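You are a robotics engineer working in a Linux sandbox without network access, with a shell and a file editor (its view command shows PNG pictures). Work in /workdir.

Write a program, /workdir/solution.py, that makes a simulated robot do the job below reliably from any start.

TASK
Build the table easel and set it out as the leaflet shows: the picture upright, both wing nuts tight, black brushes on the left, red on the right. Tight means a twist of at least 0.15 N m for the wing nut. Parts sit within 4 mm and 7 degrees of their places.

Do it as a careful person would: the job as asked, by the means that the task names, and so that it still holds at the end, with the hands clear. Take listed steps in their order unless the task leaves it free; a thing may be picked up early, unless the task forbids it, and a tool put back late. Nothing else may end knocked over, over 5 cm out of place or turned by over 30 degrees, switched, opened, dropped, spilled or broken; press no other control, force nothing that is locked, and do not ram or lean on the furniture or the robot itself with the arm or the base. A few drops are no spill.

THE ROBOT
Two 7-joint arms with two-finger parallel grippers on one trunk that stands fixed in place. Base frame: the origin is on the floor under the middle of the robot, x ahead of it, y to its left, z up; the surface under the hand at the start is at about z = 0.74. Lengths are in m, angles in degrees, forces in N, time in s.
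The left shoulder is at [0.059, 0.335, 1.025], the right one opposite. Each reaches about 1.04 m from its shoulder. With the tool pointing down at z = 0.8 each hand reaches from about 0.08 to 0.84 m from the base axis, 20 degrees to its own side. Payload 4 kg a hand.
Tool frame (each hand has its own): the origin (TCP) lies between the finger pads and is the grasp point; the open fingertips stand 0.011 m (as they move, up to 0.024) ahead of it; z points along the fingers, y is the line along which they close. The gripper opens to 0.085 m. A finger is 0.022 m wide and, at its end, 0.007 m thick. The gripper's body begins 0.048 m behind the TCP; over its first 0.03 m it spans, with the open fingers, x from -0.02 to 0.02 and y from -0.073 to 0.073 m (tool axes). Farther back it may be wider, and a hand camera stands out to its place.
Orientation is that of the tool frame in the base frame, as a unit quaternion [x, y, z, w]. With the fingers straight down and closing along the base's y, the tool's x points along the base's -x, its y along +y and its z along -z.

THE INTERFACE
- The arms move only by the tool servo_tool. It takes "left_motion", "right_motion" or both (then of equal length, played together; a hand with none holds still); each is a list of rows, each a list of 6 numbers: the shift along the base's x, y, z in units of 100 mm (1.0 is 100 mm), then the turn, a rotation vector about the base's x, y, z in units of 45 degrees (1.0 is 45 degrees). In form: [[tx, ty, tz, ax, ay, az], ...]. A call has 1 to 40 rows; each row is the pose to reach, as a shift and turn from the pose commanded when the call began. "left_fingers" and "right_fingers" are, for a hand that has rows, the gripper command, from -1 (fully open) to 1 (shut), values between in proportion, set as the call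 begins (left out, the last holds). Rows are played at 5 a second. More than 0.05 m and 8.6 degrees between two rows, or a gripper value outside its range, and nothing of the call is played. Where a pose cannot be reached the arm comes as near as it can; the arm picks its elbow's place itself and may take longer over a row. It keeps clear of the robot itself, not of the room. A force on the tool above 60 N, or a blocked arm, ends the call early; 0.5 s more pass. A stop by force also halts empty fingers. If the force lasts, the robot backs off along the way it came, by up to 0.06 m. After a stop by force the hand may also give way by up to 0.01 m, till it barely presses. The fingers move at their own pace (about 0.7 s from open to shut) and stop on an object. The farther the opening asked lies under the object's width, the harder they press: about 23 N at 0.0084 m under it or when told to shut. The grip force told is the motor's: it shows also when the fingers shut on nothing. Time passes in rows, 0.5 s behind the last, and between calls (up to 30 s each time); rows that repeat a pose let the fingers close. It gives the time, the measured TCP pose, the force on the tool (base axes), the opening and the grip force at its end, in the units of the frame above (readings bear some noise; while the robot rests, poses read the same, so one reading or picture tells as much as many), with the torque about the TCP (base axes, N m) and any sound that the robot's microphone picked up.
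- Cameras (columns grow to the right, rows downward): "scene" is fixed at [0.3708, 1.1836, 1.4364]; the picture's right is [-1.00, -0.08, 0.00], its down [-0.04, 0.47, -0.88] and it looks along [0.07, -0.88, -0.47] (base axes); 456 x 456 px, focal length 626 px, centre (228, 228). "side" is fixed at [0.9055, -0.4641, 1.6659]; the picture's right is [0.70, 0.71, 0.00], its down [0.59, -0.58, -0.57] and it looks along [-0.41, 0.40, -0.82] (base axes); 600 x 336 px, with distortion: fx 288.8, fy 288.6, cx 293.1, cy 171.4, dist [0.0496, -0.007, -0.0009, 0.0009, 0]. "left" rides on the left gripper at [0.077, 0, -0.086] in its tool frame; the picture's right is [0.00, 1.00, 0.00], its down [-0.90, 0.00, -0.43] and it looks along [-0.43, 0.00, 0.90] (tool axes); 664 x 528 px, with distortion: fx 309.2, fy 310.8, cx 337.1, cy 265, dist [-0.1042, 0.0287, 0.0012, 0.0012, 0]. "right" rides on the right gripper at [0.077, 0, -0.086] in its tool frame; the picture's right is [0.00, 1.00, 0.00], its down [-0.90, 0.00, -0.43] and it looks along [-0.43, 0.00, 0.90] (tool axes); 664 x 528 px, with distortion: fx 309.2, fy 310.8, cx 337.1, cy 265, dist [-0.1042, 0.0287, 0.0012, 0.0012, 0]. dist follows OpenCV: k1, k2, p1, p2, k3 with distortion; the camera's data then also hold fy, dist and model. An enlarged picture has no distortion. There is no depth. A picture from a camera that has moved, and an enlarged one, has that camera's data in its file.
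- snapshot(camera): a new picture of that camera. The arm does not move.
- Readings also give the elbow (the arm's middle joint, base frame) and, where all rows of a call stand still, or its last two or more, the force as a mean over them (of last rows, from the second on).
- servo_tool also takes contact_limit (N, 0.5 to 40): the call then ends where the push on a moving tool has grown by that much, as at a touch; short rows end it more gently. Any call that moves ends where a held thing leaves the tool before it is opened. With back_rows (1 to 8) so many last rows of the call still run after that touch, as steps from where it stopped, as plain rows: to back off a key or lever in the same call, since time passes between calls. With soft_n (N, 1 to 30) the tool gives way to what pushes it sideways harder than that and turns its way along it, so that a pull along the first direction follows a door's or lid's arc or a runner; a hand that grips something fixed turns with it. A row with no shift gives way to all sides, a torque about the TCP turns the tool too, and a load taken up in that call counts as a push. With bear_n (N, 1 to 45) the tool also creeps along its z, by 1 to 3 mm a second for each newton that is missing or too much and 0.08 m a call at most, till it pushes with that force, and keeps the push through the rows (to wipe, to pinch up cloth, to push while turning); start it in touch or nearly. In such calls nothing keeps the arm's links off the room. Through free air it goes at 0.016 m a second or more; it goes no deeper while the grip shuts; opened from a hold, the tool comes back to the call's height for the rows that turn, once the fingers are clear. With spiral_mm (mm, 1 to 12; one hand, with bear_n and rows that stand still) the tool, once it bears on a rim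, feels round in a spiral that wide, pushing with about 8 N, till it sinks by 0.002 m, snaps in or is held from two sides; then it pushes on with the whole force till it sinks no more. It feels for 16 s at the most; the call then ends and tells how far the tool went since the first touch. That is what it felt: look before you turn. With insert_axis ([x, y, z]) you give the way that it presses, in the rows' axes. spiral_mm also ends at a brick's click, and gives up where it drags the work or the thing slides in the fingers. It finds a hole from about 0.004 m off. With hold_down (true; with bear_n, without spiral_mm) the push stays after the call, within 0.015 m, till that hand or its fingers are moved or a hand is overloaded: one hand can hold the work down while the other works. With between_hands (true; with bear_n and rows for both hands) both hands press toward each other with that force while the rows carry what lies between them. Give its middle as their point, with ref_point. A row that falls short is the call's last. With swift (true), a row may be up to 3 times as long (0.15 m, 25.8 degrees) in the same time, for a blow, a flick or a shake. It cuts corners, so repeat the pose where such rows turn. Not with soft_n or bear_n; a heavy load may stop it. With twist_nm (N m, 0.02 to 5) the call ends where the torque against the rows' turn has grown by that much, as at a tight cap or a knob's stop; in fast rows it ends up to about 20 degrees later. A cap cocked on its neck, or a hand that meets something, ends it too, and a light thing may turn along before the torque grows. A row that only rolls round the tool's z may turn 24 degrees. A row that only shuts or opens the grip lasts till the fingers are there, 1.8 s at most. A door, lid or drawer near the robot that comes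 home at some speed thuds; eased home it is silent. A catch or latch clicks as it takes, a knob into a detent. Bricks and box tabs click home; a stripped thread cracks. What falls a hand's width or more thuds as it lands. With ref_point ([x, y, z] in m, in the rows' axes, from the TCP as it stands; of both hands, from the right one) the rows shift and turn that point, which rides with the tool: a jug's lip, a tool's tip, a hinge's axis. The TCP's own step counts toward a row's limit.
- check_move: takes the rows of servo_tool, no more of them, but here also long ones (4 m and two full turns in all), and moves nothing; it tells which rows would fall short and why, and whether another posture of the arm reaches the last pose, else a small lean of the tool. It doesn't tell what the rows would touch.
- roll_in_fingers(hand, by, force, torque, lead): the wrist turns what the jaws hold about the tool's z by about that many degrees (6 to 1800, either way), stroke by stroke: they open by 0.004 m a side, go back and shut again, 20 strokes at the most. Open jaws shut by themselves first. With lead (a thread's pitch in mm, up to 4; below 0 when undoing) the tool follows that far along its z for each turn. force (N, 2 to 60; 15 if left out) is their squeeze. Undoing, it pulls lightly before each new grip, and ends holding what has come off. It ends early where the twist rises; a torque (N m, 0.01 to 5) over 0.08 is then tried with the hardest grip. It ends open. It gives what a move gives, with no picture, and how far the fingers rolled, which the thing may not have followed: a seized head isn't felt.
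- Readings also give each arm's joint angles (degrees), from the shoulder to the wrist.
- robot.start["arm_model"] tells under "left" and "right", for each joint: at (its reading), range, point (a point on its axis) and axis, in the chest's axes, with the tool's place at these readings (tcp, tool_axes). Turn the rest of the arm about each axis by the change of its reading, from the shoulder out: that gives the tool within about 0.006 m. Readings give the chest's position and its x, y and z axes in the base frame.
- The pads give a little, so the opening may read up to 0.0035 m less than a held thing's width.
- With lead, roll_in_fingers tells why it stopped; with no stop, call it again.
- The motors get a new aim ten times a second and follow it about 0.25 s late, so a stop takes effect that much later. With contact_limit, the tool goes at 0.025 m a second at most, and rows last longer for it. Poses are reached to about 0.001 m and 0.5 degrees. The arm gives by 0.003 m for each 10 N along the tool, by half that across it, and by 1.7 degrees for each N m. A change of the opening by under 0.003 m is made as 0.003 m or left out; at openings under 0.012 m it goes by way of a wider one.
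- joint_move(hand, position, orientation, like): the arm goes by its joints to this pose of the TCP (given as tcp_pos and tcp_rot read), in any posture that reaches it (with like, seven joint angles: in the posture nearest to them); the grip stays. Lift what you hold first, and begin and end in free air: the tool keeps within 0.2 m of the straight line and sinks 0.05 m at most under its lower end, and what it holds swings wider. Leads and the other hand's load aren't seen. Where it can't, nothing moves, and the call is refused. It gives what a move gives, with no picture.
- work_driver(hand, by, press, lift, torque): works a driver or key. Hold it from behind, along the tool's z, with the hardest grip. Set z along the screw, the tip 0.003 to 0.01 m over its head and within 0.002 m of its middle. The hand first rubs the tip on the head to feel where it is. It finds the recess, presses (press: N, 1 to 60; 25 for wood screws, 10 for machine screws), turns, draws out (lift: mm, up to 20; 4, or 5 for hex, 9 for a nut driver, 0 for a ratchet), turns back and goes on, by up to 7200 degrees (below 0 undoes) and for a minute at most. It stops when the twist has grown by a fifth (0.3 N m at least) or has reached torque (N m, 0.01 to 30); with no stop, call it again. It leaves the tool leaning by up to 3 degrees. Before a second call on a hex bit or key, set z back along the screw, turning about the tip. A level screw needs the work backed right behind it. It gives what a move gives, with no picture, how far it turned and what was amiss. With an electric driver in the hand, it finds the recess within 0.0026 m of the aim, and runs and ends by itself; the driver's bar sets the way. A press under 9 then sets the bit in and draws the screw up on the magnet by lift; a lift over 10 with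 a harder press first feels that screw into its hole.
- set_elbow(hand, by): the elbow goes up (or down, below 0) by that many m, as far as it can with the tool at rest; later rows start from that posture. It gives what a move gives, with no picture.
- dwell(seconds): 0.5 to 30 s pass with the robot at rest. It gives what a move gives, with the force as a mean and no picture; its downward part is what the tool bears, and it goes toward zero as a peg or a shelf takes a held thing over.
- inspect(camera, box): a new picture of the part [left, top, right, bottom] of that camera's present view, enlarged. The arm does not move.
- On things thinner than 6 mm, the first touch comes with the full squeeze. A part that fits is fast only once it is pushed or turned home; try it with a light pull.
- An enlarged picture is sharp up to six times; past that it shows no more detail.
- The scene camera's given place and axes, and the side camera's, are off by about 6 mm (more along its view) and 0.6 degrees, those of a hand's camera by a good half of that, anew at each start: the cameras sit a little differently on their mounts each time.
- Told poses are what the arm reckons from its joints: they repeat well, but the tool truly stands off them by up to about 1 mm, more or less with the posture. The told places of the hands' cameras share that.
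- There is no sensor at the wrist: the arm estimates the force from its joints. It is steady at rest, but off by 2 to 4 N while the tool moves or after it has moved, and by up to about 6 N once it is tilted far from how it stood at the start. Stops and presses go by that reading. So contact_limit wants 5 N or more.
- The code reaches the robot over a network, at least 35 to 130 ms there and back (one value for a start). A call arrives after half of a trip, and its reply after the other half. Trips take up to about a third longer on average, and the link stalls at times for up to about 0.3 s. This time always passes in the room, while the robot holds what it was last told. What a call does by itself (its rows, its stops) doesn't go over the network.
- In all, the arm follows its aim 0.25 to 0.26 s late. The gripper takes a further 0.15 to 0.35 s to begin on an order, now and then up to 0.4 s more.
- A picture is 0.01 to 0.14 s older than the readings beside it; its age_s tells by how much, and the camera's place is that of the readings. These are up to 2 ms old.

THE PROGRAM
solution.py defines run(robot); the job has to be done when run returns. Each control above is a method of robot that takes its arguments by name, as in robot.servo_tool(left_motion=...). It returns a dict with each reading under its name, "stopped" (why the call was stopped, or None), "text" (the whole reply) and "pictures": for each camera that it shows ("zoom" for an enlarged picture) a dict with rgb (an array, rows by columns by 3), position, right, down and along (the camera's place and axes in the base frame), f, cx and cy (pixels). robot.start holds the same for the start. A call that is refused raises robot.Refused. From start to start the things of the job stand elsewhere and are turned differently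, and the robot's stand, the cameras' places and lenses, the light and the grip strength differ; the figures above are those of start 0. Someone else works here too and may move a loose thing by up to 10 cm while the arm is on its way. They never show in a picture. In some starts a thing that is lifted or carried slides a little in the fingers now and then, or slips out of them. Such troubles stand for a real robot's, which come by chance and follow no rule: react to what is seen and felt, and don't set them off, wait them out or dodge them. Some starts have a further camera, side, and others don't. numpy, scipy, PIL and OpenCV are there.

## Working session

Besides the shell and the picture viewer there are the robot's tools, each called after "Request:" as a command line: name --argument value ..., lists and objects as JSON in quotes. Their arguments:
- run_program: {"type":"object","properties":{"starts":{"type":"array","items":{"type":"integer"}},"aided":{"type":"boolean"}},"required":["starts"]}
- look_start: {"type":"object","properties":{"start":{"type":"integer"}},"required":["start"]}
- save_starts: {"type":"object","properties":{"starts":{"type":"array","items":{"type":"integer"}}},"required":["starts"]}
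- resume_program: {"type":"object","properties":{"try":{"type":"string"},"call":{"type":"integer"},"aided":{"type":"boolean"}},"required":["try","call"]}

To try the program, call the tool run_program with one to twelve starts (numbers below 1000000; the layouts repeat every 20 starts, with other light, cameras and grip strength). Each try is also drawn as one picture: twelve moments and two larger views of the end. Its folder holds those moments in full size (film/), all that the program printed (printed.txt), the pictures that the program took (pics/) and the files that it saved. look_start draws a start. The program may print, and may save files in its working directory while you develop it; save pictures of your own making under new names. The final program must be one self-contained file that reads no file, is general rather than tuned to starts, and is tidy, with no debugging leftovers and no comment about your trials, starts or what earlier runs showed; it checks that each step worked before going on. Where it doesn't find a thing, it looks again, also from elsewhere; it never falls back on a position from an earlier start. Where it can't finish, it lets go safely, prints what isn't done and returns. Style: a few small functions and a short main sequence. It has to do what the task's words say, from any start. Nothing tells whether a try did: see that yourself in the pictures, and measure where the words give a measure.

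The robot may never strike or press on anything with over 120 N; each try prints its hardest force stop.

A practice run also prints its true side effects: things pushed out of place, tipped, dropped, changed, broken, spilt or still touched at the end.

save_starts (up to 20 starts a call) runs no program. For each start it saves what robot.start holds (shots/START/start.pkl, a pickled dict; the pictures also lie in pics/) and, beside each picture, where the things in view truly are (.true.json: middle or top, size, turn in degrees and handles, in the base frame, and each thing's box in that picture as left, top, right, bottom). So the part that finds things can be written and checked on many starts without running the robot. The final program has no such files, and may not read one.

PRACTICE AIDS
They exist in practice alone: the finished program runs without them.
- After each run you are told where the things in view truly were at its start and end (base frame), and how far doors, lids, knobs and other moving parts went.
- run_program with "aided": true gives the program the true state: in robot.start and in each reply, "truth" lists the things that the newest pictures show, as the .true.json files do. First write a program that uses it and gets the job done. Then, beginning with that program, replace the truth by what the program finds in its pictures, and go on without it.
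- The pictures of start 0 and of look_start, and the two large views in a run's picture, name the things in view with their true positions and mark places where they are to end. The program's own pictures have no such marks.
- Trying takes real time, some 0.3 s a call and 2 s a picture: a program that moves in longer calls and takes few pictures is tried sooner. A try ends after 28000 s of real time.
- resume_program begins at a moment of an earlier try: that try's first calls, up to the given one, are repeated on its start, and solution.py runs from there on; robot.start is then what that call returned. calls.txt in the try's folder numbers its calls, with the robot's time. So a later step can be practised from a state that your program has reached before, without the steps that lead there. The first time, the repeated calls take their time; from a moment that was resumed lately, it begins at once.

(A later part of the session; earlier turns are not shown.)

```bash
cd /workdir; cat dev/a_geometry.py dev/b_view.py dev/c_kin.py dev/d_parts.py
```

```text
import contextlib
import copy
import functools
import itertools
import types

import cv2
import numpy as np
from scipy.spatial.transform import Rotation

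# ----------------------------------------------------------------------------------------------
# Poses: 4 x 4 matrices. Lengths in m, angles in degrees.
# ----------------------------------------------------------------------------------------------
MM = 0.001
X, Y, Z = np.eye(3)
inv = np.linalg.inv
NO_BOXES = np.zeros((0, 4, 4))      # a box is the matrix that maps the cube from -1 to 1 onto it


def shift(x=0.0, y=0.0, z=0.0):
    pose = np.eye(4)
    pose[:3, 3] = x, y, z
    return pose


def turn(vector):
    pose = np.eye(4)
    pose[:3, :3] = cv2.Rodrigues(np.radians(np.asarray(vector, float)))[0]
    return pose


def rx(angle):
    return turn(X * angle)


def ry(angle):
    return turn(Y * angle)


def rz(angle):
    return turn(Z * angle)


def nudge(six):
    """A small pose from three shifts in mm and three turns in degrees."""
    pose = turn(six[3:])
    pose[:3, 3] = np.asarray(six[:3]) * MM
    return pose


def place_of(pose):
    return pose[:3, 3].copy()


def turn_of(pose):
    return Rotation.from_matrix(pose[:3, :3]).as_rotvec(degrees=True)


def yaw_of(pose):
    return np.degrees(np.arctan2(pose[1, 0] - pose[0, 1], pose[0, 0] + pose[1, 1]))


def apart(a, b):
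    """Distance and angle between two poses."""
    return np.linalg.norm(a[:3, 3] - b[:3, 3]), np.linalg.norm(turn_of(inv(a) @ b))


def moved(pose, by):
    """The pose shifted along the base frame's axes."""
    return shift(*by) @ pose


def line(a, b, step, angle=8.0):
    """Poses on the straight way from a to b, b included, no farther apart than a step and an angle."""
    distance, twist = apart(a, b)
    count = int(max(1, np.ceil(distance / step - 1e-6), np.ceil(twist / angle - 1e-6)))
    way, axis = place_of(b) - place_of(a), turn_of(inv(a) @ b)
    return [moved(a, way * part) @ turn(axis * part) for part in np.arange(1, count + 1) / count]


def path_through(poses, step, angle=8.0):
    return [poses[0]] + [pose for a, b in zip(poses, poses[1:]) for pose in line(a, b, step, angle)]


def length_of(poses):
    return sum(np.linalg.norm(place_of(a) - place_of(b)) for a, b in zip(poses, poses[1:]))


def pointing(yaw, tilt):
    """The tool pointing down, its camera toward the robot, then leant to the camera's side and turned."""
    return rz(yaw) @ ry(180 - tilt)


def carry(pose, points):
    return np.asarray(points) @ pose[:3, :3].T + pose[:3, 3]


def around(pose, radius):
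    return carry(pose, radius * np.r_[np.eye(3), -np.eye(3)])


def unit(vectors):
    vectors = np.asarray(vectors, float)
    return vectors / np.maximum(np.linalg.norm(vectors, axis=-1, keepdims=True), 1e-12)


def wrap(angle):
    return (angle + 180.0) % 360.0 - 180.0


class Shape:
    """A part as the cameras and the planner know it, given in mm: sharp edges, rods and solid boxes."""

    def __init__(self, pitch=4.0):
        self.pitch = pitch
        self.edges = np.zeros((0, 4, 3))    # point, tangent, and the normals of the two faces that meet there
        self.soft = np.zeros(0, bool)       # rounded edges, which show only as an outline
        self.rods = []
        self.boxes = NO_BOXES

    def edge(self, a, b, face, other=None, frame=np.eye(4), count=None):
        a, b = np.array(a, float), np.array(b, float)
        count = count or int(np.clip(np.linalg.norm(b - a) / self.pitch, 3, 24))
        points = (a + np.outer((np.arange(count) + 1) / (count + 1), b - a)) * MM
        return self._add(points, unit(b - a), face, face if other is None else other, frame)

    def outline(self, corners, face=Z, frame=np.eye(4), count=None):
        for a, b in zip(corners, list(corners[1:]) + [corners[0]]):
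            self.edge(a, b, face, frame=frame, count=count)
        return self

    def square(self, x, y, z, side, frame=np.eye(4)):
        h = side / 2
        corners = [(x - h, y - h, z), (x + h, y - h, z), (x + h, y + h, z), (x - h, y + h, z)]
        return self.outline(corners, frame=frame, count=7)

    def ring(self, x, y, z, radius, face=Z, frame=np.eye(4), count=20, wall=False, soft=False):
        angle = (np.arange(count) + 0.5) * 2 * np.pi / count
        out = np.c_[np.cos(angle), np.sin(angle), 0 * angle]
        face = out if face is None else face
        return self._add((out * radius + (x, y, z)) * MM, np.cross(Z, out), face, out if wall or soft else face, frame, soft)

    def rod(self, a, b, radius, end_radius=None, count=10):
        steps = (np.arange(count) + 0.5) / count
        a, b = np.array(a, float), np.array(b, float)
        radii = radius + steps * ((end_radius or radius) - radius)
        self.rods.append(((a + np.outer(steps, b - a)) * MM, unit(b - a), radii * MM))
        return self

    def solid(self, low, high, frame=np.eye(4)):
        low, high = np.array(low, float) * MM, np.array(high, float) * MM
        self.boxes = np.concatenate([self.boxes, [frame @ shift(*(low + high) / 2) @ np.diag([*(high - low) / 2, 1])]])
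        return self

    def block(self, low, high, frame=np.eye(4), foot=False):
        """A solid box with its edges; those of its underside only with foot."""
        ends = np.array([low, high], float)
        for along in range(3):
            i, j = (along + 1) % 3, (along + 2) % 3
            for side_i, side_j in ((0, 0), (0, 1), (1, 0), (1, 1)):
                a = ends[0].copy()
                a[i], a[j] = ends[side_i, i], ends[side_j, j]
                b = a.copy()
                b[along] = ends[1, along]
                if foot or b[2] > ends[0, 2]:
                    faces = np.eye(3)[i] * (2 * side_i - 1), np.eye(3)[j] * (2 * side_j - 1)
                    self.edge(a, b, *faces, frame=frame)
        return self.solid(low, high, frame)

    def include(self, other, frame):
        """Takes in another shape that stands at that pose."""
        self._add(*other.edges.transpose(1, 0, 2), frame, other.soft)
        self.rods += [(carry(frame, middles), frame[:3, :3] @ axis, radii) for middles, axis, radii in other.rods]
        self.boxes = np.concatenate([self.boxes, frame @ other.boxes])
        return self

    def within(self, radius):
        """Leaves out the edges and rods that are farther than that from the origin."""
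        near = np.linalg.norm(self.edges[:, 0], axis=1) < radius
        self.edges, self.soft = self.edges[near], self.soft[near]
        self.rods = [rod for rod in self.rods if np.linalg.norm(rod[0], axis=1).min() < radius]
        return self

    def _add(self, points, tangent, face, other, frame, soft=False):
        rows = np.stack([np.broadcast_to(v, points.shape) for v in (points, tangent, face, other)], 1)
        rows = rows @ frame[:3, :3].T
        rows[:, 0] += frame[:3, 3]
        self.edges = np.concatenate([self.edges, rows])
        self.soft = np.concatenate([self.soft, np.broadcast_to(soft, len(rows))])
        return self

    def contour(self, eye):
        """Points and tangents of the edges and rod outlines, and which of them face an eye at that place."""
        points, tangents = [self.edges[:, 0]], [self.edges[:, 1]]
        sight = unit(eye - points[0])
        faces = np.einsum('ij,ikj->ik', sight, self.edges[:, 2:]) > 0.08
        facing = [faces.any(axis=1) & ~(self.soft & faces.all(axis=1))]
        for middles, axis, radii in self.rods:
            sight = eye - middles
            sight -= np.outer(sight @ axis, axis)
            sine = np.minimum(radii / np.maximum(np.linalg.norm(sight, axis=1), 1e-9), 1)[:, None]
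            for side in (-1, 1):
                out = unit(sight) * sine + side * np.cross(axis, unit(sight)) * np.sqrt(1 - sine ** 2)
                points.append(middles + out * radii[:, None])
                tangents.append(np.broadcast_to(axis, middles.shape))
                facing.append(sine[:, 0] < 0.5)
        return np.concatenate(points), np.concatenate(tangents), np.concatenate(facing)


def corners_of(boxes):
    cube = np.array([(x, y, z, 1) for x in (-1, 1) for y in (-1, 1) for z in (-1, 1)])
    return np.einsum('mij,nj->mni', boxes[:, :3], cube).reshape(-1, 3)


def hidden(eye, points, boxes):
    """Which of the points lie behind one of the boxes, seen from the eye."""
    local = inv(boxes)
    start = (local[:, :3, :3] @ eye + local[:, :3, 3])[:, :, None]
    way = local[:, :3, :3] @ (points - eye).T
    way[np.abs(way) < 1e-9] = 1e-9
    half = 1 - 0.3 * MM / np.linalg.norm(boxes[:, :3, :3], axis=1)[:, :, None]
    middle, width = -start / way, half / np.abs(way)
    enter, leave = (middle - width).max(axis=1), (middle + width).min(axis=1)
    return ((enter < leave) & (enter > 0) & (enter < 0.995)).any(axis=0)


def clearance(some, others, enough=0.03):
    """The least gap between two sets of boxes, below 0 where they overlap, and no more than enough."""
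    reach = [np.abs(boxes[:, :3, :3]).sum(axis=2) for boxes in (some, others)]
    between = others[None, :, :3, 3] - some[:, None, :3, 3]
    i, j = np.nonzero((np.abs(between) < reach[0][:, None] + reach[1][None] + enough).all(axis=2))
    a, b = some[i, :3, :3].transpose(0, 2, 1), others[j, :3, :3].transpose(0, 2, 1)
    axes = unit(np.concatenate([a, b, np.cross(a[:, :, None], b[:, None]).reshape(-1, 9, 3) + 1e-11], axis=1))
    widths = np.abs(axes @ np.concatenate([a, b], axis=1).transpose(0, 2, 1)).sum(axis=2)
    return (np.abs(np.einsum('nkj,nj->nk', axes, between[i, j])) - widths).max(axis=1).min(initial=enough)


def distance_to(boxes, points):
    """How far each point lies from the nearest of the boxes."""
    nearest = np.full(len(points), np.inf)
    for box in boxes:
        half = np.linalg.norm(box[:3, :3], axis=0)
        outside = np.maximum(np.abs((points - box[:3, 3]) @ (box[:3, :3] / half)) - half, 0)
        nearest = np.minimum(nearest, np.linalg.norm(outside, axis=1))
    return nearest
# ----------------------------------------------------------------------------------------------
# Pictures, and fitting shapes to the edges in them
# ----------------------------------------------------------------------------------------------
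class View:
    """A picture with its lens. mount holds the correction of its camera's told pose."""

    def __init__(self, picture, mount, screens=NO_BOXES):
        self.rgb = np.asarray(picture['rgb'])
        self.size = self.rgb.shape[1::-1]
        self.focal = np.array([picture['f'], picture.get('fy', picture['f'])])
        self.centre = np.array([picture['cx'], picture['cy']]) - 0.5
        self.dist = np.array(picture.get('dist', np.zeros(5)), float)
        self.told = shift(*picture['position'])
        axes = np.array([picture[key] for key in ('right', 'down', 'along')], float).T
        self.told[:3, :3] = Rotation.from_matrix(axes).as_matrix()
        self.mount = mount
        self.screens = screens
        self.tone = cv2.GaussianBlur(np.log(self.rgb.astype(np.float32) + 25), (0, 0), 0.8)

    @property
    def pose(self):
        return self.told @ nudge(self.mount)

    def grey(self):
        """The colour that most of the picture's plain, light surfaces have."""
        colours = self.rgb[::4, ::4].reshape(-1, 3) + 4.0
        plain = (colours.max(axis=1) < 1.3 * colours.min(axis=1)) & (colours.min(axis=1) > 60)
        return np.median(colours[plain] if plain.any() else colours, axis=0)

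    def project(self, points):
        """Pixels of points of the base frame; far outside the picture for those behind the camera."""
        local = carry(inv(self.pose), points)
        depth = np.maximum(local[..., 2], 1e-3)
        x, y = np.clip(local[..., 0] / depth, -2, 2), np.clip(local[..., 1] / depth, -2, 2)
        k1, k2, p1, p2, k3 = self.dist
        r2 = x * x + y * y
        gain = 1 + r2 * (k1 + r2 * (k2 + r2 * k3))
        bent = (x * gain + 2 * p1 * x * y + p2 * (r2 + 2 * x * x), y * gain + p1 * (r2 + 2 * y * y) + 2 * p2 * x * y)
        return np.stack(bent, -1) * self.focal + self.centre

    def rays(self, pixels):
        lens = np.array([[self.focal[0], 0, self.centre[0]], [0, self.focal[1], self.centre[1]], [0, 0, 1]])
        flat = cv2.undistortPoints(np.array(pixels, float).reshape(-1, 1, 2), lens, self.dist)[:, 0]
        return unit(np.c_[flat, np.ones(len(flat))] @ self.pose[:3, :3].T)

    def inside(self, pixels, border=3):
        return np.all((pixels >= border) & (pixels < np.array(self.size) - 1 - border), axis=-1)

    def sample(self, image, pixels):
        """The image's values at an array of pixels of two or three dimensions."""
        grid = np.asarray(pixels, np.float32)
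        grid = grid[None] if grid.ndim == 2 else grid
        values = cv2.remap(image, grid[..., 0], grid[..., 1], cv2.INTER_LINEAR, borderMode=cv2.BORDER_REPLICATE)
        return values[0] if np.ndim(pixels) == 2 else values

    def contour(self, shape, pose, screens=NO_BOXES):
        """The shape's edge points that this view shows: points and tangents in the shape's frame."""
        eye = place_of(self.pose)
        points, tangents, facing = shape.contour(carry(inv(pose), eye))
        world = carry(pose, points)
        index = np.flatnonzero(facing & self.inside(self.project(world)))
        index = index[~hidden(eye, world[index], np.concatenate([pose @ shape.boxes, self.screens, screens]))]
        return points[index], tangents[index]

    def trace(self, pose, points, tangents):
        """Pixels of edge points, the edges' normals in the picture, and the pixels that a mm makes there."""
        pixels = self.project(carry(pose, points))
        along = unit(self.project(carry(pose, points + 0.2 * MM * tangents)) - pixels)
        scale = self.focal[0] * MM / np.linalg.norm(carry(pose, points) - place_of(self.pose), axis=-1)
        return pixels, along[..., ::-1] * (1, -1), scale

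    def find_edges(self, pixels, normals, reach):
        """Looks along each normal for the edge that is strongest and near: its offset in pixels and its strength."""
        span = int(np.ceil(np.max(reach, initial=2))) + 2
        steps = np.arange(-span, span + 0.1, 0.5)
        line = pixels[:, None] + steps[None, :, None] * normals[:, None]
        along = (normals[:, ::-1] * (1, -1))[:, None]
        profile = sum(self.sample(self.tone, line + k * along) for k in (-1.5, 0, 1.5)) / 3
        slope = np.linalg.norm(profile[:, 4:] - profile[:, :-4], axis=2)
        steps = steps[3:-3]
        left, middle, right = slope[:, :-2], slope[:, 1:-1], slope[:, 2:]
        peak = (middle >= left) & (middle > right) & (np.abs(steps) <= reach[:, None])
        merit = peak * np.minimum(middle, 0.35) * np.exp(-0.5 * (steps / (0.7 * reach[:, None])) ** 2)
        best = np.arange(len(pixels)), merit.argmax(axis=1)
        bend = np.minimum(left[best] - 2 * middle[best] + right[best], -1e-6)
        offset = steps[best[1]] + np.clip(0.25 * (left[best] - right[best]) / bend, -0.5, 0.5)
        return offset, middle[best] * peak[best]
< truncated lines 334-494 >
...      axes.append(poses[:, :3, :3] @ axis)
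            skew = np.cross(np.eye(3), axis)
            turned = np.eye(3) + np.sin(angle)[:, None, None] * skew + (1 - np.cos(angle))[:, None, None] * (skew @ skew)
            poses[:, :3, :3] = poses[:, :3, :3] @ turned
            poses[:, :3, 3] = places[-1] - poses[:, :3, :3] @ point
        return poses @ self.tool, np.stack(places, 1), np.stack(axes, 1)

    def solve(self, goal, postures, rounds=14):
        """Each posture moved as little as need be to bring the tool to the goal, and whether that worked."""
        postures = np.array(postures, float)
        for _ in range(rounds):
            poses, places, axes = self.forward(postures)
            twist = Rotation.from_matrix(goal[:3, :3] @ poses[:, :3, :3].transpose(0, 2, 1)).as_rotvec()
            error = np.c_[goal[:3, 3] - poses[:, :3, 3], 0.3 * twist]
            if np.abs(error).max() < 0.1 * MM:
                break
            jacobian = np.concatenate([np.cross(axes, poses[:, None, :3, 3] - places), 0.3 * axes], 2)
            square = jacobian.transpose(0, 2, 1) @ jacobian + 1e-4 * np.eye(6)
            step = np.degrees(jacobian @ np.linalg.solve(square, error[..., None]))[..., 0]
            postures += step / np.maximum(1, np.abs(step).max(axis=1, keepdims=True) / 35)
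        return postures, np.linalg.norm(error, axis=1) < 1 * MM

    def give(self, posture, force):
        """How far a force on the tool pushes it aside, as the joints yield."""
        pose, places, axes = (values[0] for values in self.forward(posture))
        levers = np.cross(axes, place_of(pose) - places)
        return (levers @ force / JOINT_STIFFNESS) @ levers

    def limbs(self, postures):
        """Points along the arm from the shoulder to the gripper; the sixth is the elbow."""
        places = self.forward(postures)[1][:, [1, 3, 5, 6]]
        steps = [np.linspace(places[:, k], places[:, k + 1], count, endpoint=False) for k, count in enumerate((5, 4, 2))]
        return np.concatenate(steps + [places[None, :, 3]]).transpose(1, 0, 2)

    def strain(self, postures):
        """A cost for postures: joints near their ends, an elbow low or swung inward, the other arm or things near."""
        room = np.minimum(postures - self.low, self.high - postures)
        limbs = self.limbs(postures)
        inward = (self.points[0, 1] - limbs[:, 5, 1]) * np.sign(self.points[0, 1])
        gap, over = (np.linalg.norm(some[:, :, None] - others, axis=3).min(axis=(1, 2), initial=1)
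                     for some, others in ((limbs, self.avoid), (limbs[:, 5:10], self.tops)))
        excess = np.c_[2 - room / 12, (6 - room) / 1.2, (1.3 - limbs[:, 5, 2]) / 0.14, (inward - 0.1) / 0.12,
                       (0.19 - gap) / 0.04, (0.135 - gap) / 0.003, (0.12 - over) / 0.014, (13 - np.abs(postures[:, 1])) / 6]
        return (np.maximum(0, excess) ** 2).sum(axis=1)

    def track(self, postures, poses, limit=BEARABLE):
        """Where postures end up as the tool is servoed through the poses, and the most strain on the way."""
        postures = np.array(postures, float, ndmin=2)
        worst = np.zeros(len(postures))
        for pose in poses:
            going = np.isfinite(worst)
            if going.any():
                postures[going], reached = self.solve(pose, postures[going])
                strain = np.maximum(worst[going], self.strain(postures[going]))
                worst[going] = np.where(reached & (strain < limit), strain, np.inf)
        return postures, worst

    def may_reach(self, poses):
        """A quick test: is the wrist neither too near to the shoulder nor too far from it?"""
        distances = np.linalg.norm(np.array([carry(pose, -WRIST * Z) for pose in poses]) - self.points[1], axis=1)
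        return 0.25 < distances.min() and distances.max() < 0.735

    def postures_for(self, poses, near):
        """Unlike postures at the first pose from which the tool can go through the others, each with its cost."""
        first = wrap(self.solve(poses[0], np.vstack([near, self.seeds]), rounds=22)[0])
        costs = self.track(first, path_through(poses, 0.1, 20))[1] + np.abs(first - near) @ (3, 3, 2, 2, 1, 1, 1) / 500
        found = []
        while np.isfinite(costs.min()) and len(found) < 3:
            found.append((costs.min(), first[costs.argmin()]))
            costs[np.abs(first - found[-1][1]).max(axis=1) < 50] = np.inf
        return found

    def effort(self, poses, near):
        """The cost of going through the poses in the best posture."""
        found = self.may_reach(poses) and self.postures_for(poses, near)
        return found[0][0] if found else np.inf


# ----------------------------------------------------------------------------------------------
# The kit, in mm. Each part's frame has x away from the robot, y to the left and z up as it is laid out.
# ----------------------------------------------------------------------------------------------
TABLE = 0.74
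SIDES = {'right': -1, 'left': 1}
SOCKETS = shift(0.0572, 0, 0.055) @ ry(11)      # the top of the leaning block, in the base's frame
FOOT = SOCKETS @ shift(z=-0.030)                # midway between the feet of the uprights
STUD = shift(z=0.226)                           # the tip of an upright's screw
CAMERA = shift(0.077, 0, -0.086) @ turn([-19.93, -19.93, 88.4])
FULL_OPENING = 0.0853
TIPS = [0, 1, 5, 6]                             # which of the gripper's boxes are the fingers' ends


def at(x=0.0, y=0.0, z=0.0):
    """A shift given in mm."""
    return shift(x * MM, y * MM, z * MM)


def base_shape():
    shape = Shape(8).block((-100, -150, 0), (100, 150, 18.4)).block((-21, -85, -40), (21, 85, 0), SOCKETS)
    for side in (-1, 1):
        shape.square(0, 60 * side, 0, 18.6, SOCKETS)
        shape.block((0, 128.2 * side - 14, 18), (90, 128.2 * side + 14, 53.6))
        shape.ring(18, 128.2 * side, 53.6, 5.4, count=12).ring(72, 128.2 * side, 53.6, 5.4, count=12)
        shape.ring(-62.2, 112.2 * side, 27.8, 22.7).ring(-62.2, 112.2 * side, 27.8, 26)
        for yaw in range(0, 360, 45):
            shape.solid((23.5, -9, 18), (24.5, 9, 27.5), at(-62.2, 112.2 * side) @ rz(yaw))
        for low, high in (((24, 20), (28, 56)), ((-28, 20), (-24, 56)), ((-28, 56), (28, 60))):
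            shape.block((*low, 18.4), (*high, 24), at(-64.2) @ rz(90 - 90 * side), foot=True)
    return shape


def tray_shape(front, holder_x, holder_size):
    shape = Shape(10).solid((front, -115, 0), (front + 300, 115, 6))
    for inset in (0, 5):
        x0, x1, y = front + inset, front + 300 - inset, 115 - inset
        shape.outline([(x0, -y, 9.6), (x1, -y, 9.6), (x1, y, 9.6), (x0, y, 9.6)])
    for x in (front, front + 295):
        shape.solid((x, -115, 0), (x + 5, 115, 10))
    for y in (-115, 110):
        shape.solid((front, y, 0), (front + 300, y + 5, 10))
    width, length, height = holder_size
    return shape.block((holder_x - width / 2, -length / 2, 6), (holder_x + width / 2, length / 2, height))


def wood_tray_shape():
    shape = tray_shape(-165, 108, (32.8, 168, 32.5))
    for x in (40, 62):
        shape.solid((x, -62, 6), (x + 8, -38, 25.5)).solid((x, 38, 6), (x + 8, 62, 25.5))
    for y in (-35, 35):
        shape.solid((-81, y - 5, 6), (-45, y + 5, 14)).solid((-136, y - 5, 6), (-120, y + 5, 13))
    return shape


def small_tray_shape():
    shape = tray_shape(-156, 117, (30, 200, 37.5))
    for y in (25, 75):
        shape.solid((-60, y - 7, 6), (-36, y + 7, 23)).solid((-65, -y - 4, 6), (-57, -y + 4, 14))
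    return shape


def stud_shape(count):
    """The screw on top of an upright, about its tip."""
    shape = Shape().ring(0, 0, 0, 2.05, count=count).ring(0, 0, -1, 2.95, count=count, soft=True)
    return shape.rod((0, 0, -10), (0, 0, -1.5), 2.95, count=count // 2).solid((-1.4, -1.4, -21), (1.4, 1.4, 0))


def upright_shape():
    shape = Shape(8).block((-9, -9, 0), (9, 9, 201), foot=True).solid((-7, -7, 201), (7, 7, 205))
    shape.outline([(-7, -7, 205), (7, -7, 205), (7, 7, 205), (-7, 7, 205)])
    for side in (rz(0), rz(90), rz(180), rz(270)):
        shape.edge((9, -9, 0), (9, 9, 0), X, frame=side, count=8)
    for side in (rz(0), rz(180)):
        shape.ring(0, 0, 9, 3.1, frame=at(z=50) @ side @ ry(90), count=12)
    return shape.include(stud_shape(8), STUD)


def peg_shape():
    shape = Shape().rod((-13, 0, 0), (-1, 0, 0), 7).rod((5, 0, 0), (22, 0, 0), 3).solid((-16, -5, -5), (0, 5, 5))
    shape.ring(0, 0, -0.2, 7, frame=ry(90), soft=True).ring(0, 0, 15.45, 6.6, frame=ry(-90), soft=True)
    return shape.ring(0, 0, 25.2, 2.5, frame=ry(90), count=16, soft=True).solid((0, -2, -2), (25, 2, 2))


def slider_shape(length, thickness, lip):
    """The ledge or the clamp bar: a slat with two square holes and a lip along its front."""
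    shape = Shape(6).block((-24, -length / 2, 0), (24, length / 2, thickness), foot=True)
    shape.block((-24, -length / 2, lip[0]), (-20, length / 2, lip[1]))
    return shape.square(7, 60, thickness, 19.2).square(7, -60, thickness, 19.2)


def rail_shape():
    return Shape(6).block((-12, -80, 0), (12, 80, 10), foot=True).ring(0, 60, 10, 3.66).ring(0, -60, 10, 3.66)


def nut_shape():
    shape = Shape(2).rod((0, 0, 1), (0, 0, 8), 7.1, count=5).solid((-4.5, -4.5, 0), (4.5, 4.5, 9))
    shape.ring(0, 0, 0, 7.1, face=-Z, wall=True).ring(0, 0, 0, 3.2, face=-Z, count=12)
    shape.ring(0, 0, 9.1, 7.15, wall=True).ring(0, 0, 9.1, 3.25, count=12)
    wing = np.array([(7.7, 2), (13.2, 4.8), (16, 15), (15.1, 17), (12.8, 17.9), (10, 18), (8.2, 16.3), (5.6, 8.8)])
    for side in (rz(0), rz(180)):
        shape.solid((-1.7, 8.5, 6), (1.7, 13.5, 17), side)
        for a, b in zip(wing, wing[1:]):
            count, out = int(np.ceil(np.linalg.norm(b - a) / 1.6)), unit(np.cross((0, *(b - a)), X))
            shape.edge((1.7, *a), (1.7, *b), X, out, side, count).edge((-1.7, *a), (-1.7, *b), -X, out, side, count)
    return shape


def pot_shape():
    shape = Shape().ring(0, 0, 42, 22, count=36, wall=True).ring(0, 0, 42, 19, count=36).rod((0, 0, 4), (0, 0, 38), 22)
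    shape.ring(0, 0, 0.3, 22, face=-Z, count=24, wall=True)
    for yaw in (0, 45, 90, 135):
        shape.solid((-20, -8.4, 0), (20, 8.4, 41), rz(yaw))
    return shape


def brush_shape():
    shape = Shape().rod((0, 0, 5), (0, 0, 35), 4.0, 4.46, count=8).rod((0, 0, 35), (0, 0, 60), 4.46, 4.8, count=6)
    shape.rod((0, 0, 60), (0, 0, 85), 4.8, 5.3, count=6).rod((0, 0, 85), (0, 0, 110), 5.3, 4.9, count=6)
    shape.ring(0, 0, 110.5, 5, face=None, count=24).ring(0, 0, 138.5, 4.3, face=None, count=24)
    return shape.ring(0, 0, 0.3, 2.6, face=-Z, count=16, wall=True).solid((-3, -3, 3), (3, 3, 168)).solid((-1.5, -1.5, 0), (1.5, 1.5, 3))


SHAPES = {
    'base': base_shape(), 'wood tray': wood_tray_shape(), 'small tray': small_tray_shape(),
    'upright': upright_shape(), 'peg': peg_shape(), 'ledge': slider_shape(190, 16, (16, 23)),
    'picture': Shape(6).block((-6, -74, 0), (6, 74, 105), foot=True), 'clamp bar': slider_shape(170, 14.2, (-7, 0)),
    'head rail': rail_shape(), 'washer': Shape().ring(0, 0, 2, 9, count=32).ring(0, 0, 2, 3.4).solid((-6, -6, 0), (6, 6, 2)),
    'nut': nut_shape(), 'palette': Shape(5).block((-23, -55, 0), (23, 55, 16), foot=True), 'pot': pot_shape(),
    'brush': brush_shape(),
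}

# Where the parts are packed, in their tray's frame.
PACKED = {
    'wood tray': [('upright', at(108, -60, 6)), ('upright', at(108, 60, 6)), ('ledge', at(0, 0, 6)),
                  ('picture', at(55, 0, 6)), ('clamp bar', at(-65, 0, 14.4)), ('head rail', at(-128, 0, 13))],
    'small tray': [('peg', at(-62, 75, 21)), ('peg', at(-62, 25, 21)), ('washer', at(-61, -25, 15)),
                   ('washer', at(-61, -75, 15)), ('palette', at(0, 0, 6))]
                  + [('brush', at(117, y, 6)) for y in (75, 25, -25, -75)],
}

# The ways in which a loose part may lie, the handiest first: its middle over the origin and its length along y.
RESTS = {
    'upright': [at(0, 113, 9) @ rx(90) @ rz(roll) for roll in (-90, 0)],
    'peg': [at(0, -4.5, 7) @ rz(90), at(z=16) @ ry(-90)],
    'ledge': [at(), at(-11, 0, 24) @ ry(90), at(11, 0, 24) @ ry(-90), at(z=19.5) @ ry(171)],
    'picture': [at(), at(-52.5, 0, 6) @ ry(90), at(52.5, 0, 6) @ ry(-90)],
    'clamp bar': [at(z=3.7) @ ry(9), at(-4, 0, 24) @ ry(90), at(4, 0, 24) @ ry(-90), at(z=14.2) @ ry(180)],
    'head rail': [at(), at(-5, 0, 12) @ ry(90)],
    'washer': [at()],
    'nut': [at()] + [at(-9, 0, 7) @ ry(90) @ rz(roll) for roll in (-19, 19)] + [at(-7, 0, 11.4) @ ry(124)],
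    'palette': [at(), at(-8, 0, 23) @ ry(90), at(z=16) @ ry(180)],
    'pot': [at(), at(-21, 0, 22) @ ry(90)],
    'brush': [at(0, 84, 5) @ rx(90)],
}
ON_STUD = ('washer', 'nut')
LOOSE = ('pot', 'nut')                                  # the parts that come unpacked, two of each
CHANCE = {'nut': 0.12, 'peg': 0.12, 'washer': 0.12}     # the support that any jumble of edges may add to a small part
LEANS = {'upright': 20, 'peg': 30, 'ledge': 10, 'clamp bar': 10, 'head rail': 20, 'nut': 28, 'palette': 10, 'pot': 15, 'brush': 20}
FOOTPRINTS = {'upright': (18, 226), 'peg': (14, 40), 'ledge': (48, 190), 'picture': (105, 148), 'clamp bar': (48, 170),
              'head rail': (24, 160), 'washer': (18, 18), 'nut': (26, 26), 'palette': (46, 110), 'pot': (44, 44),
              'brush': (10, 168)}

# The logarithms of red over green and of green over blue.
CHROMAS = {'nut': (0.16, 0.5), 'pot': (-0.42, -0.22), 'clamp bar': (0.34, 0.22), 'peg': (0.34, 0.22),
           'upright': (0.28, 0.42), 'ledge': (0.28, 0.42), 'head rail': (0.28, 0.42)}


def finger_tip(opening):
    """How far the fingertips stand ahead of the TCP, in mm."""
    return np.sqrt(57 ** 2 - (opening / MM / 2 - 5) ** 2) - 32.7


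@functools.lru_cache(maxsize=None)
def gripper_boxes(opening):
    """The gripper, its camera and the wrist in the tool's frame."""
    half, tip, shape = opening / MM / 2, finger_tip(opening), Shape()
    lean = np.degrees(np.arcsin((half - 5) / 57))
    for side in (rz(0), rz(180)):
        shape.solid((-11, half, tip - 38), (11, half + 7.3, tip), side)
        shape.solid((-8, half + 7, tip - 38), (8, half + 13.5, tip - 5), side)
        shape.solid((-14, half + 3, tip - 58), (14, half + 31, tip - 39), side)
        shape.solid((-19.5, -6, -6), (19.5, 6, 62), side @ at(0, 12.7, -77) @ rx(-lean))
        shape.solid((-14, -7, -48), (14, 8, 0), side @ at(0, half + 26, tip - 49) @ rx(36 - 0.85 * lean))
    shape.solid((-20, -37, -92), (20, 37, -48)).solid((-55, -20, -128), (-20, 20, -78)).solid((63, -22, -122), (100, 22, -80))
    shape.solid((-38, -38, -150), (38, 38, -90)).solid((-45, -45, -345), (45, 45, -150))
    return shape.solid((45, -47, -185), (75, 47, -150)).boxes


def pad_shape(opening):
    half, tip = opening / MM / 2, finger_tip(opening)
    shape = Shape(4)
    for side in (rz(0), rz(180)):
        shape.block((-11.3, half, tip - 37), (11.3, half + 7.1, tip - 0.2), side, foot=True)
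    return shape
```

```bash
cd /workdir; sed -n 86,212p dev/b_view.py; sed -n 1,40p dev/c_kin.py
```

```text
        bend = np.minimum(left[best] - 2 * middle[best] + right[best], -1e-6)
        offset = steps[best[1]] + np.clip(0.25 * (left[best] - right[best]) / bend, -0.5, 0.5)
        return offset, middle[best] * peak[best]

    def contrast(self, shape, pose, changes, blur, screens=NO_BOXES):
        """How well the picture's edges, give or take blur mm, suit the shape at each pose @ change."""
        points, tangents = self.contour(shape, pose, screens)
        if len(points) < 8:
            return np.zeros(len(changes))
        pick = np.unique(np.linspace(0, len(points) - 1, 160).astype(int))
        ends = np.stack([points[pick], points[pick] + MM * tangents[pick]])
        gap = max(1.0, blur * np.median(self.trace(pose, points, tangents)[2]))
        scores = []
        for some in np.array_split(pose @ changes, len(changes) // 2000 + 1):
            pixels, ahead = self.project(np.einsum('mij,enj->emni', some[:, :3, :3], ends) + some[:, None, :3, 3])
            across = unit(ahead - pixels)[..., ::-1] * (gap, -gap)
            step = np.linalg.norm(self.sample(self.tone, pixels + across) - self.sample(self.tone, pixels - across), axis=2)
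            scores.append((np.minimum(step, 0.45) * self.inside(pixels)).mean(axis=1))
        return np.concatenate(scores) / 0.45


def grid(*ranges):
    """Small poses: every mix of the six ranges (half width, step), as for nudge; None leaves one out."""
    axes = [np.arange(-r[0], r[0] + 1e-6, r[1]) if r else [0.0] for r in ranges + (None,) * (6 - len(ranges))]
    mixes = np.stack(np.meshgrid(*axes), -1).reshape(-1, 6)
    poses = np.tile(np.eye(4), (len(mixes), 1, 1))
    poses[:, :3, :3] = Rotation.from_rotvec(mixes[:, 3:], degrees=True).as_matrix()
    poses[:, :3, 3] = mixes[:, :3] * MM
    return poses


def candidates(views, shape, pose, changes, blur, screens=NO_BOXES, count=3):
    """The few distinct poses among pose @ changes that suit the views best, each with a score from 0 to 1."""
    scores = np.mean([view.contrast(shape, pose, changes, blur, screens) for view in views], axis=0)
    corners = np.einsum('mij,nj->mni', changes[:, :3], np.c_[corners_of(shape.boxes[:2]), np.ones(8 * len(shape.boxes[:2]))])
    found = []
    while len(found) < count and scores.max() >= 0:
        best = scores.argmax()
        found.append((pose @ changes[best], scores[best]))
        scores[np.linalg.norm(corners - corners[best], axis=2).max(axis=1) < 2.5 * blur * MM] = -1
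    return found


def search(views, shape, pose, changes, blur, screens=NO_BOXES):
    return candidates(views, shape, pose, changes, blur, screens, 1)[0]


def edge_errors(view, shape, pose, reach, screens):
    """How far the picture's edges lie off the shape's, in mm, and how that changes with its pose, the camera's and its size."""
    points, tangents = view.contour(shape, pose, screens)
    if len(points) < 2:
        return np.zeros(0), np.zeros((0, 13)), np.zeros(0), np.zeros(0, bool)
    pixels, normals, scale = view.trace(pose, points, tangents)
    offset, strength = view.find_edges(pixels, normals, np.maximum(reach * scale, 2))
    steps = [nudge(step) for step in 0.01 * np.eye(6)]
    poses = [pose @ step for step in steps] + [view.pose @ inv(step) @ inv(view.pose) @ pose for step in steps]
    middle, growth = points.mean(axis=0), 1 + 0.01 * MM / np.linalg.norm(points.std(axis=0))
    poses.append(pose @ shift(*middle) @ np.diag([growth, growth, growth, 1]) @ shift(*-middle))
    slopes = np.stack([((view.project(carry(other, points)) - pixels) * normals).sum(axis=1) for other in poses], 1)
    return offset / scale, 100 * slopes / scale[:, None], np.hypot(0.12, 0.3 / scale), strength > 0.05


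def refine(views, shape, pose, spread, reaches=(3, 2, 1, 0.7), screens=NO_BOXES, fingers=None):
    """Fits the pose to the views' edges; spread is how far off it may be, in mm and degrees, as for nudge.

    Given the shape of the fingers in the views, it fits the mount that they share too. Gives the pose and
    the share of the shape's edges that the views bear out."""
    spread = np.maximum(np.r_[spread, np.repeat((3, 0.5), 3) * bool(fingers), 0.2], 1e-3)
    total, support = np.zeros(13), 0.0
    for reach in reaches:
        found = [edge_errors(view, shape, pose @ nudge(total[:6]), reach, screens) for view in views]
        for view in views if fingers else ():
            found.append(edge_errors(view, fingers, view.told @ inv(CAMERA), reach, NO_BOXES))
            found[-1][1][:, [0, 1, 2, 3, 4, 5, 12]] = 0
        errors, slopes, noise, seen = map(np.concatenate, zip(*found))
        if len(errors) < 6:
            return pose, 0.0
        trust = seen / noise ** 2 * min(1, (60 if fingers else 12) * len(views) / len(errors))
        step = np.zeros(13)
        for width in [0.7] * 3 + [0.3] * 5:
            weights = trust / (1 + ((errors - slopes @ step) / np.maximum(width * reach, 1.5 * noise)) ** 2) ** 2
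            step = np.linalg.solve(slopes.T @ (slopes * weights[:, None]) + np.diag(spread ** -2),
                                   slopes.T @ (weights * errors) - total / spread ** 2)
        total[:12] += step[:12]
        if fingers:
            views[0].mount += step[6:12]
        support = np.mean(seen & (np.abs(errors - slopes @ step) < 0.25 + 1.5 * noise))
    return pose @ nudge(total[:6]), support


def backing(views, shape, pose, rival, screens):
    """The share of the shape's edges that the views bear out, among those that a rival pose would have elsewhere."""
    errors, slopes, noise, seen = map(np.concatenate, zip(*[edge_errors(view, shape, pose, 0.7, screens) for view in views]))
    change = inv(pose) @ rival
    telling = np.abs(slopes[:, :6] @ np.r_[place_of(change) / MM, turn_of(change)]) > 1
    return (seen & (np.abs(errors) < 0.25 + 1.5 * noise))[telling].sum() / max(telling.sum(), 10)


def relocate(views, shape, pose, spread, changes, screens=NO_BOXES):
    """Like refine, but it also tries whether the shape has made one of the changes."""
    best, support = refine(views, shape, pose, spread, screens=screens)
    for guess, _ in candidates(views, shape, pose, changes, 1.2, screens) if support < 0.97 else ():
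        other, better = refine(views, shape, guess, spread, (2, 1, 0.7), screens)
        if better > support and backing(views, shape, other, best, screens) > backing(views, shape, best, other, screens) + 0.25:
            best, support = other, better
    return best, support


def stereo(first, second, third):
    """The points that two views from a small step apart show sharply and that a third bears out.

    Gives rows of place, and colour over the table's grey."""
    way = carry(inv(first.pose), place_of(second.pose))
    down = unit(np.cross(Z, way))
    pixels = np.stack(np.meshgrid(np.arange(-380, 380), np.arange(-380, 380), [300]), -1)[:, :, 0]
    rays = pixels / 300 @ np.array([unit(way), down, np.cross(unit(way), down)]) @ first.pose[:3, :3].T
    spots = [view.project(place_of(view.pose) + rays) for view in (first, second)]
    tones = [view.sample(view.tone, spot) for view, spot in zip((first, second), spots)]
    matcher = cv2.StereoSGBM_create(0, 80, 5, 600, 2400, 1, 31, 15, 80, 1, cv2.STEREO_SGBM_MODE_HH)
    shifts = matcher.compute(*[np.clip((tone - 3.2) * 104, 0, 255).astype(np.uint8) for tone in tones]) / 16
    points = place_of(first.pose) + rays * 300 * np.linalg.norm(way) / np.maximum(shifts, 1)[..., None]
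    grain, misfit = (cv2.blur(np.abs(tones[0] - other).max(axis=2), (5, 5))
                     for other in (np.roll(tones[0], 2, axis=1), third.sample(third.tone, third.project(points))))
    sure = (shifts > 8) & (cv2.morphologyEx(shifts, cv2.MORPH_GRADIENT, np.ones((5, 5))) < 1.2) & first.inside(spots[0], 6)
    sure &= (grain > 0.06) & (misfit < 0.7 * grain + 0.02)
    points, colours = points[sure], (first.sample(first.rgb, spots[0])[sure] + 4.0) / first.grey
    return np.c_[points, colours][second.inside(second.project(points), 6) & (distance_to(first.screens, points) > 0.04)]
# ----------------------------------------------------------------------------------------------
# The arm's joints
# ----------------------------------------------------------------------------------------------
WRIST = 0.3095      # how far the wrist lies behind the TCP
JOINT_STIFFNESS = np.array([900, 600, 600, 600, 500, 500, 500])     # N m a radian
BEARABLE = 12.0     # the most strain that a way is planned with
EASY_RANGE = np.array([(-125, -60, -135, 2, -175, -10, -175), (125, 126, 135, 145, 175, 117, 175)])


class Chain:
    """Kinematics of one arm, worked for many postures at once."""

    def __init__(self, start, side):
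        model = start['arm_model'][side]
        chest = shift(*start['chest position'])
        chest[:3, :3] = np.array(start['chest axes']).T
        self.at = np.array(model['at'])
        self.low, self.high = np.array(model['range']).T
        self.low, self.high = np.maximum(self.low, EASY_RANGE[0]), np.minimum(self.high, EASY_RANGE[1])
        self.points = carry(chest, model['point'])
        self.axes = unit(np.array(model['axis']) @ chest[:3, :3].T)
        self.tool = chest @ shift(*model['tcp'])
        self.tool[:3, :3] = Rotation.from_matrix(chest[:3, :3] @ np.array(model['tool_axes']).T).as_matrix()
        self.column = self.points[1] - np.outer((0, 0.08, 0.16), Z)
        self.avoid = self.column * (1, -1, 1)       # points along the other arm
        self.tops = np.zeros((0, 3))                # the tops of tall things
        spread = np.random.default_rng(0).uniform(-1, 1, (48, 7))
        self.seeds = (0, 30, 0, 80, 0, 60, 0) + spread * (70, 20, 90, 25, 130, 25, 170)

    def forward(self, postures):
        """The tool's poses, and the joints' places and axes."""
        angles = np.radians(np.atleast_2d(postures) - self.at)
        poses = np.tile(np.eye(4), (len(angles), 1, 1))
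        places, axes = [], []
        for point, axis, angle in zip(self.points, self.axes, angles.T):
            places.append(poses[:, :3, :3] @ point + poses[:, :3, 3])
            axes.append(poses[:, :3, :3] @ axis)
            skew = np.cross(np.eye(3), axis)
            turned = np.eye(3) + np.sin(angle)[:, None, None] * skew + (1 - np.cos(angle))[:, None, None] * (skew @ skew)
            poses[:, :3, :3] = poses[:, :3, :3] @ turned
```

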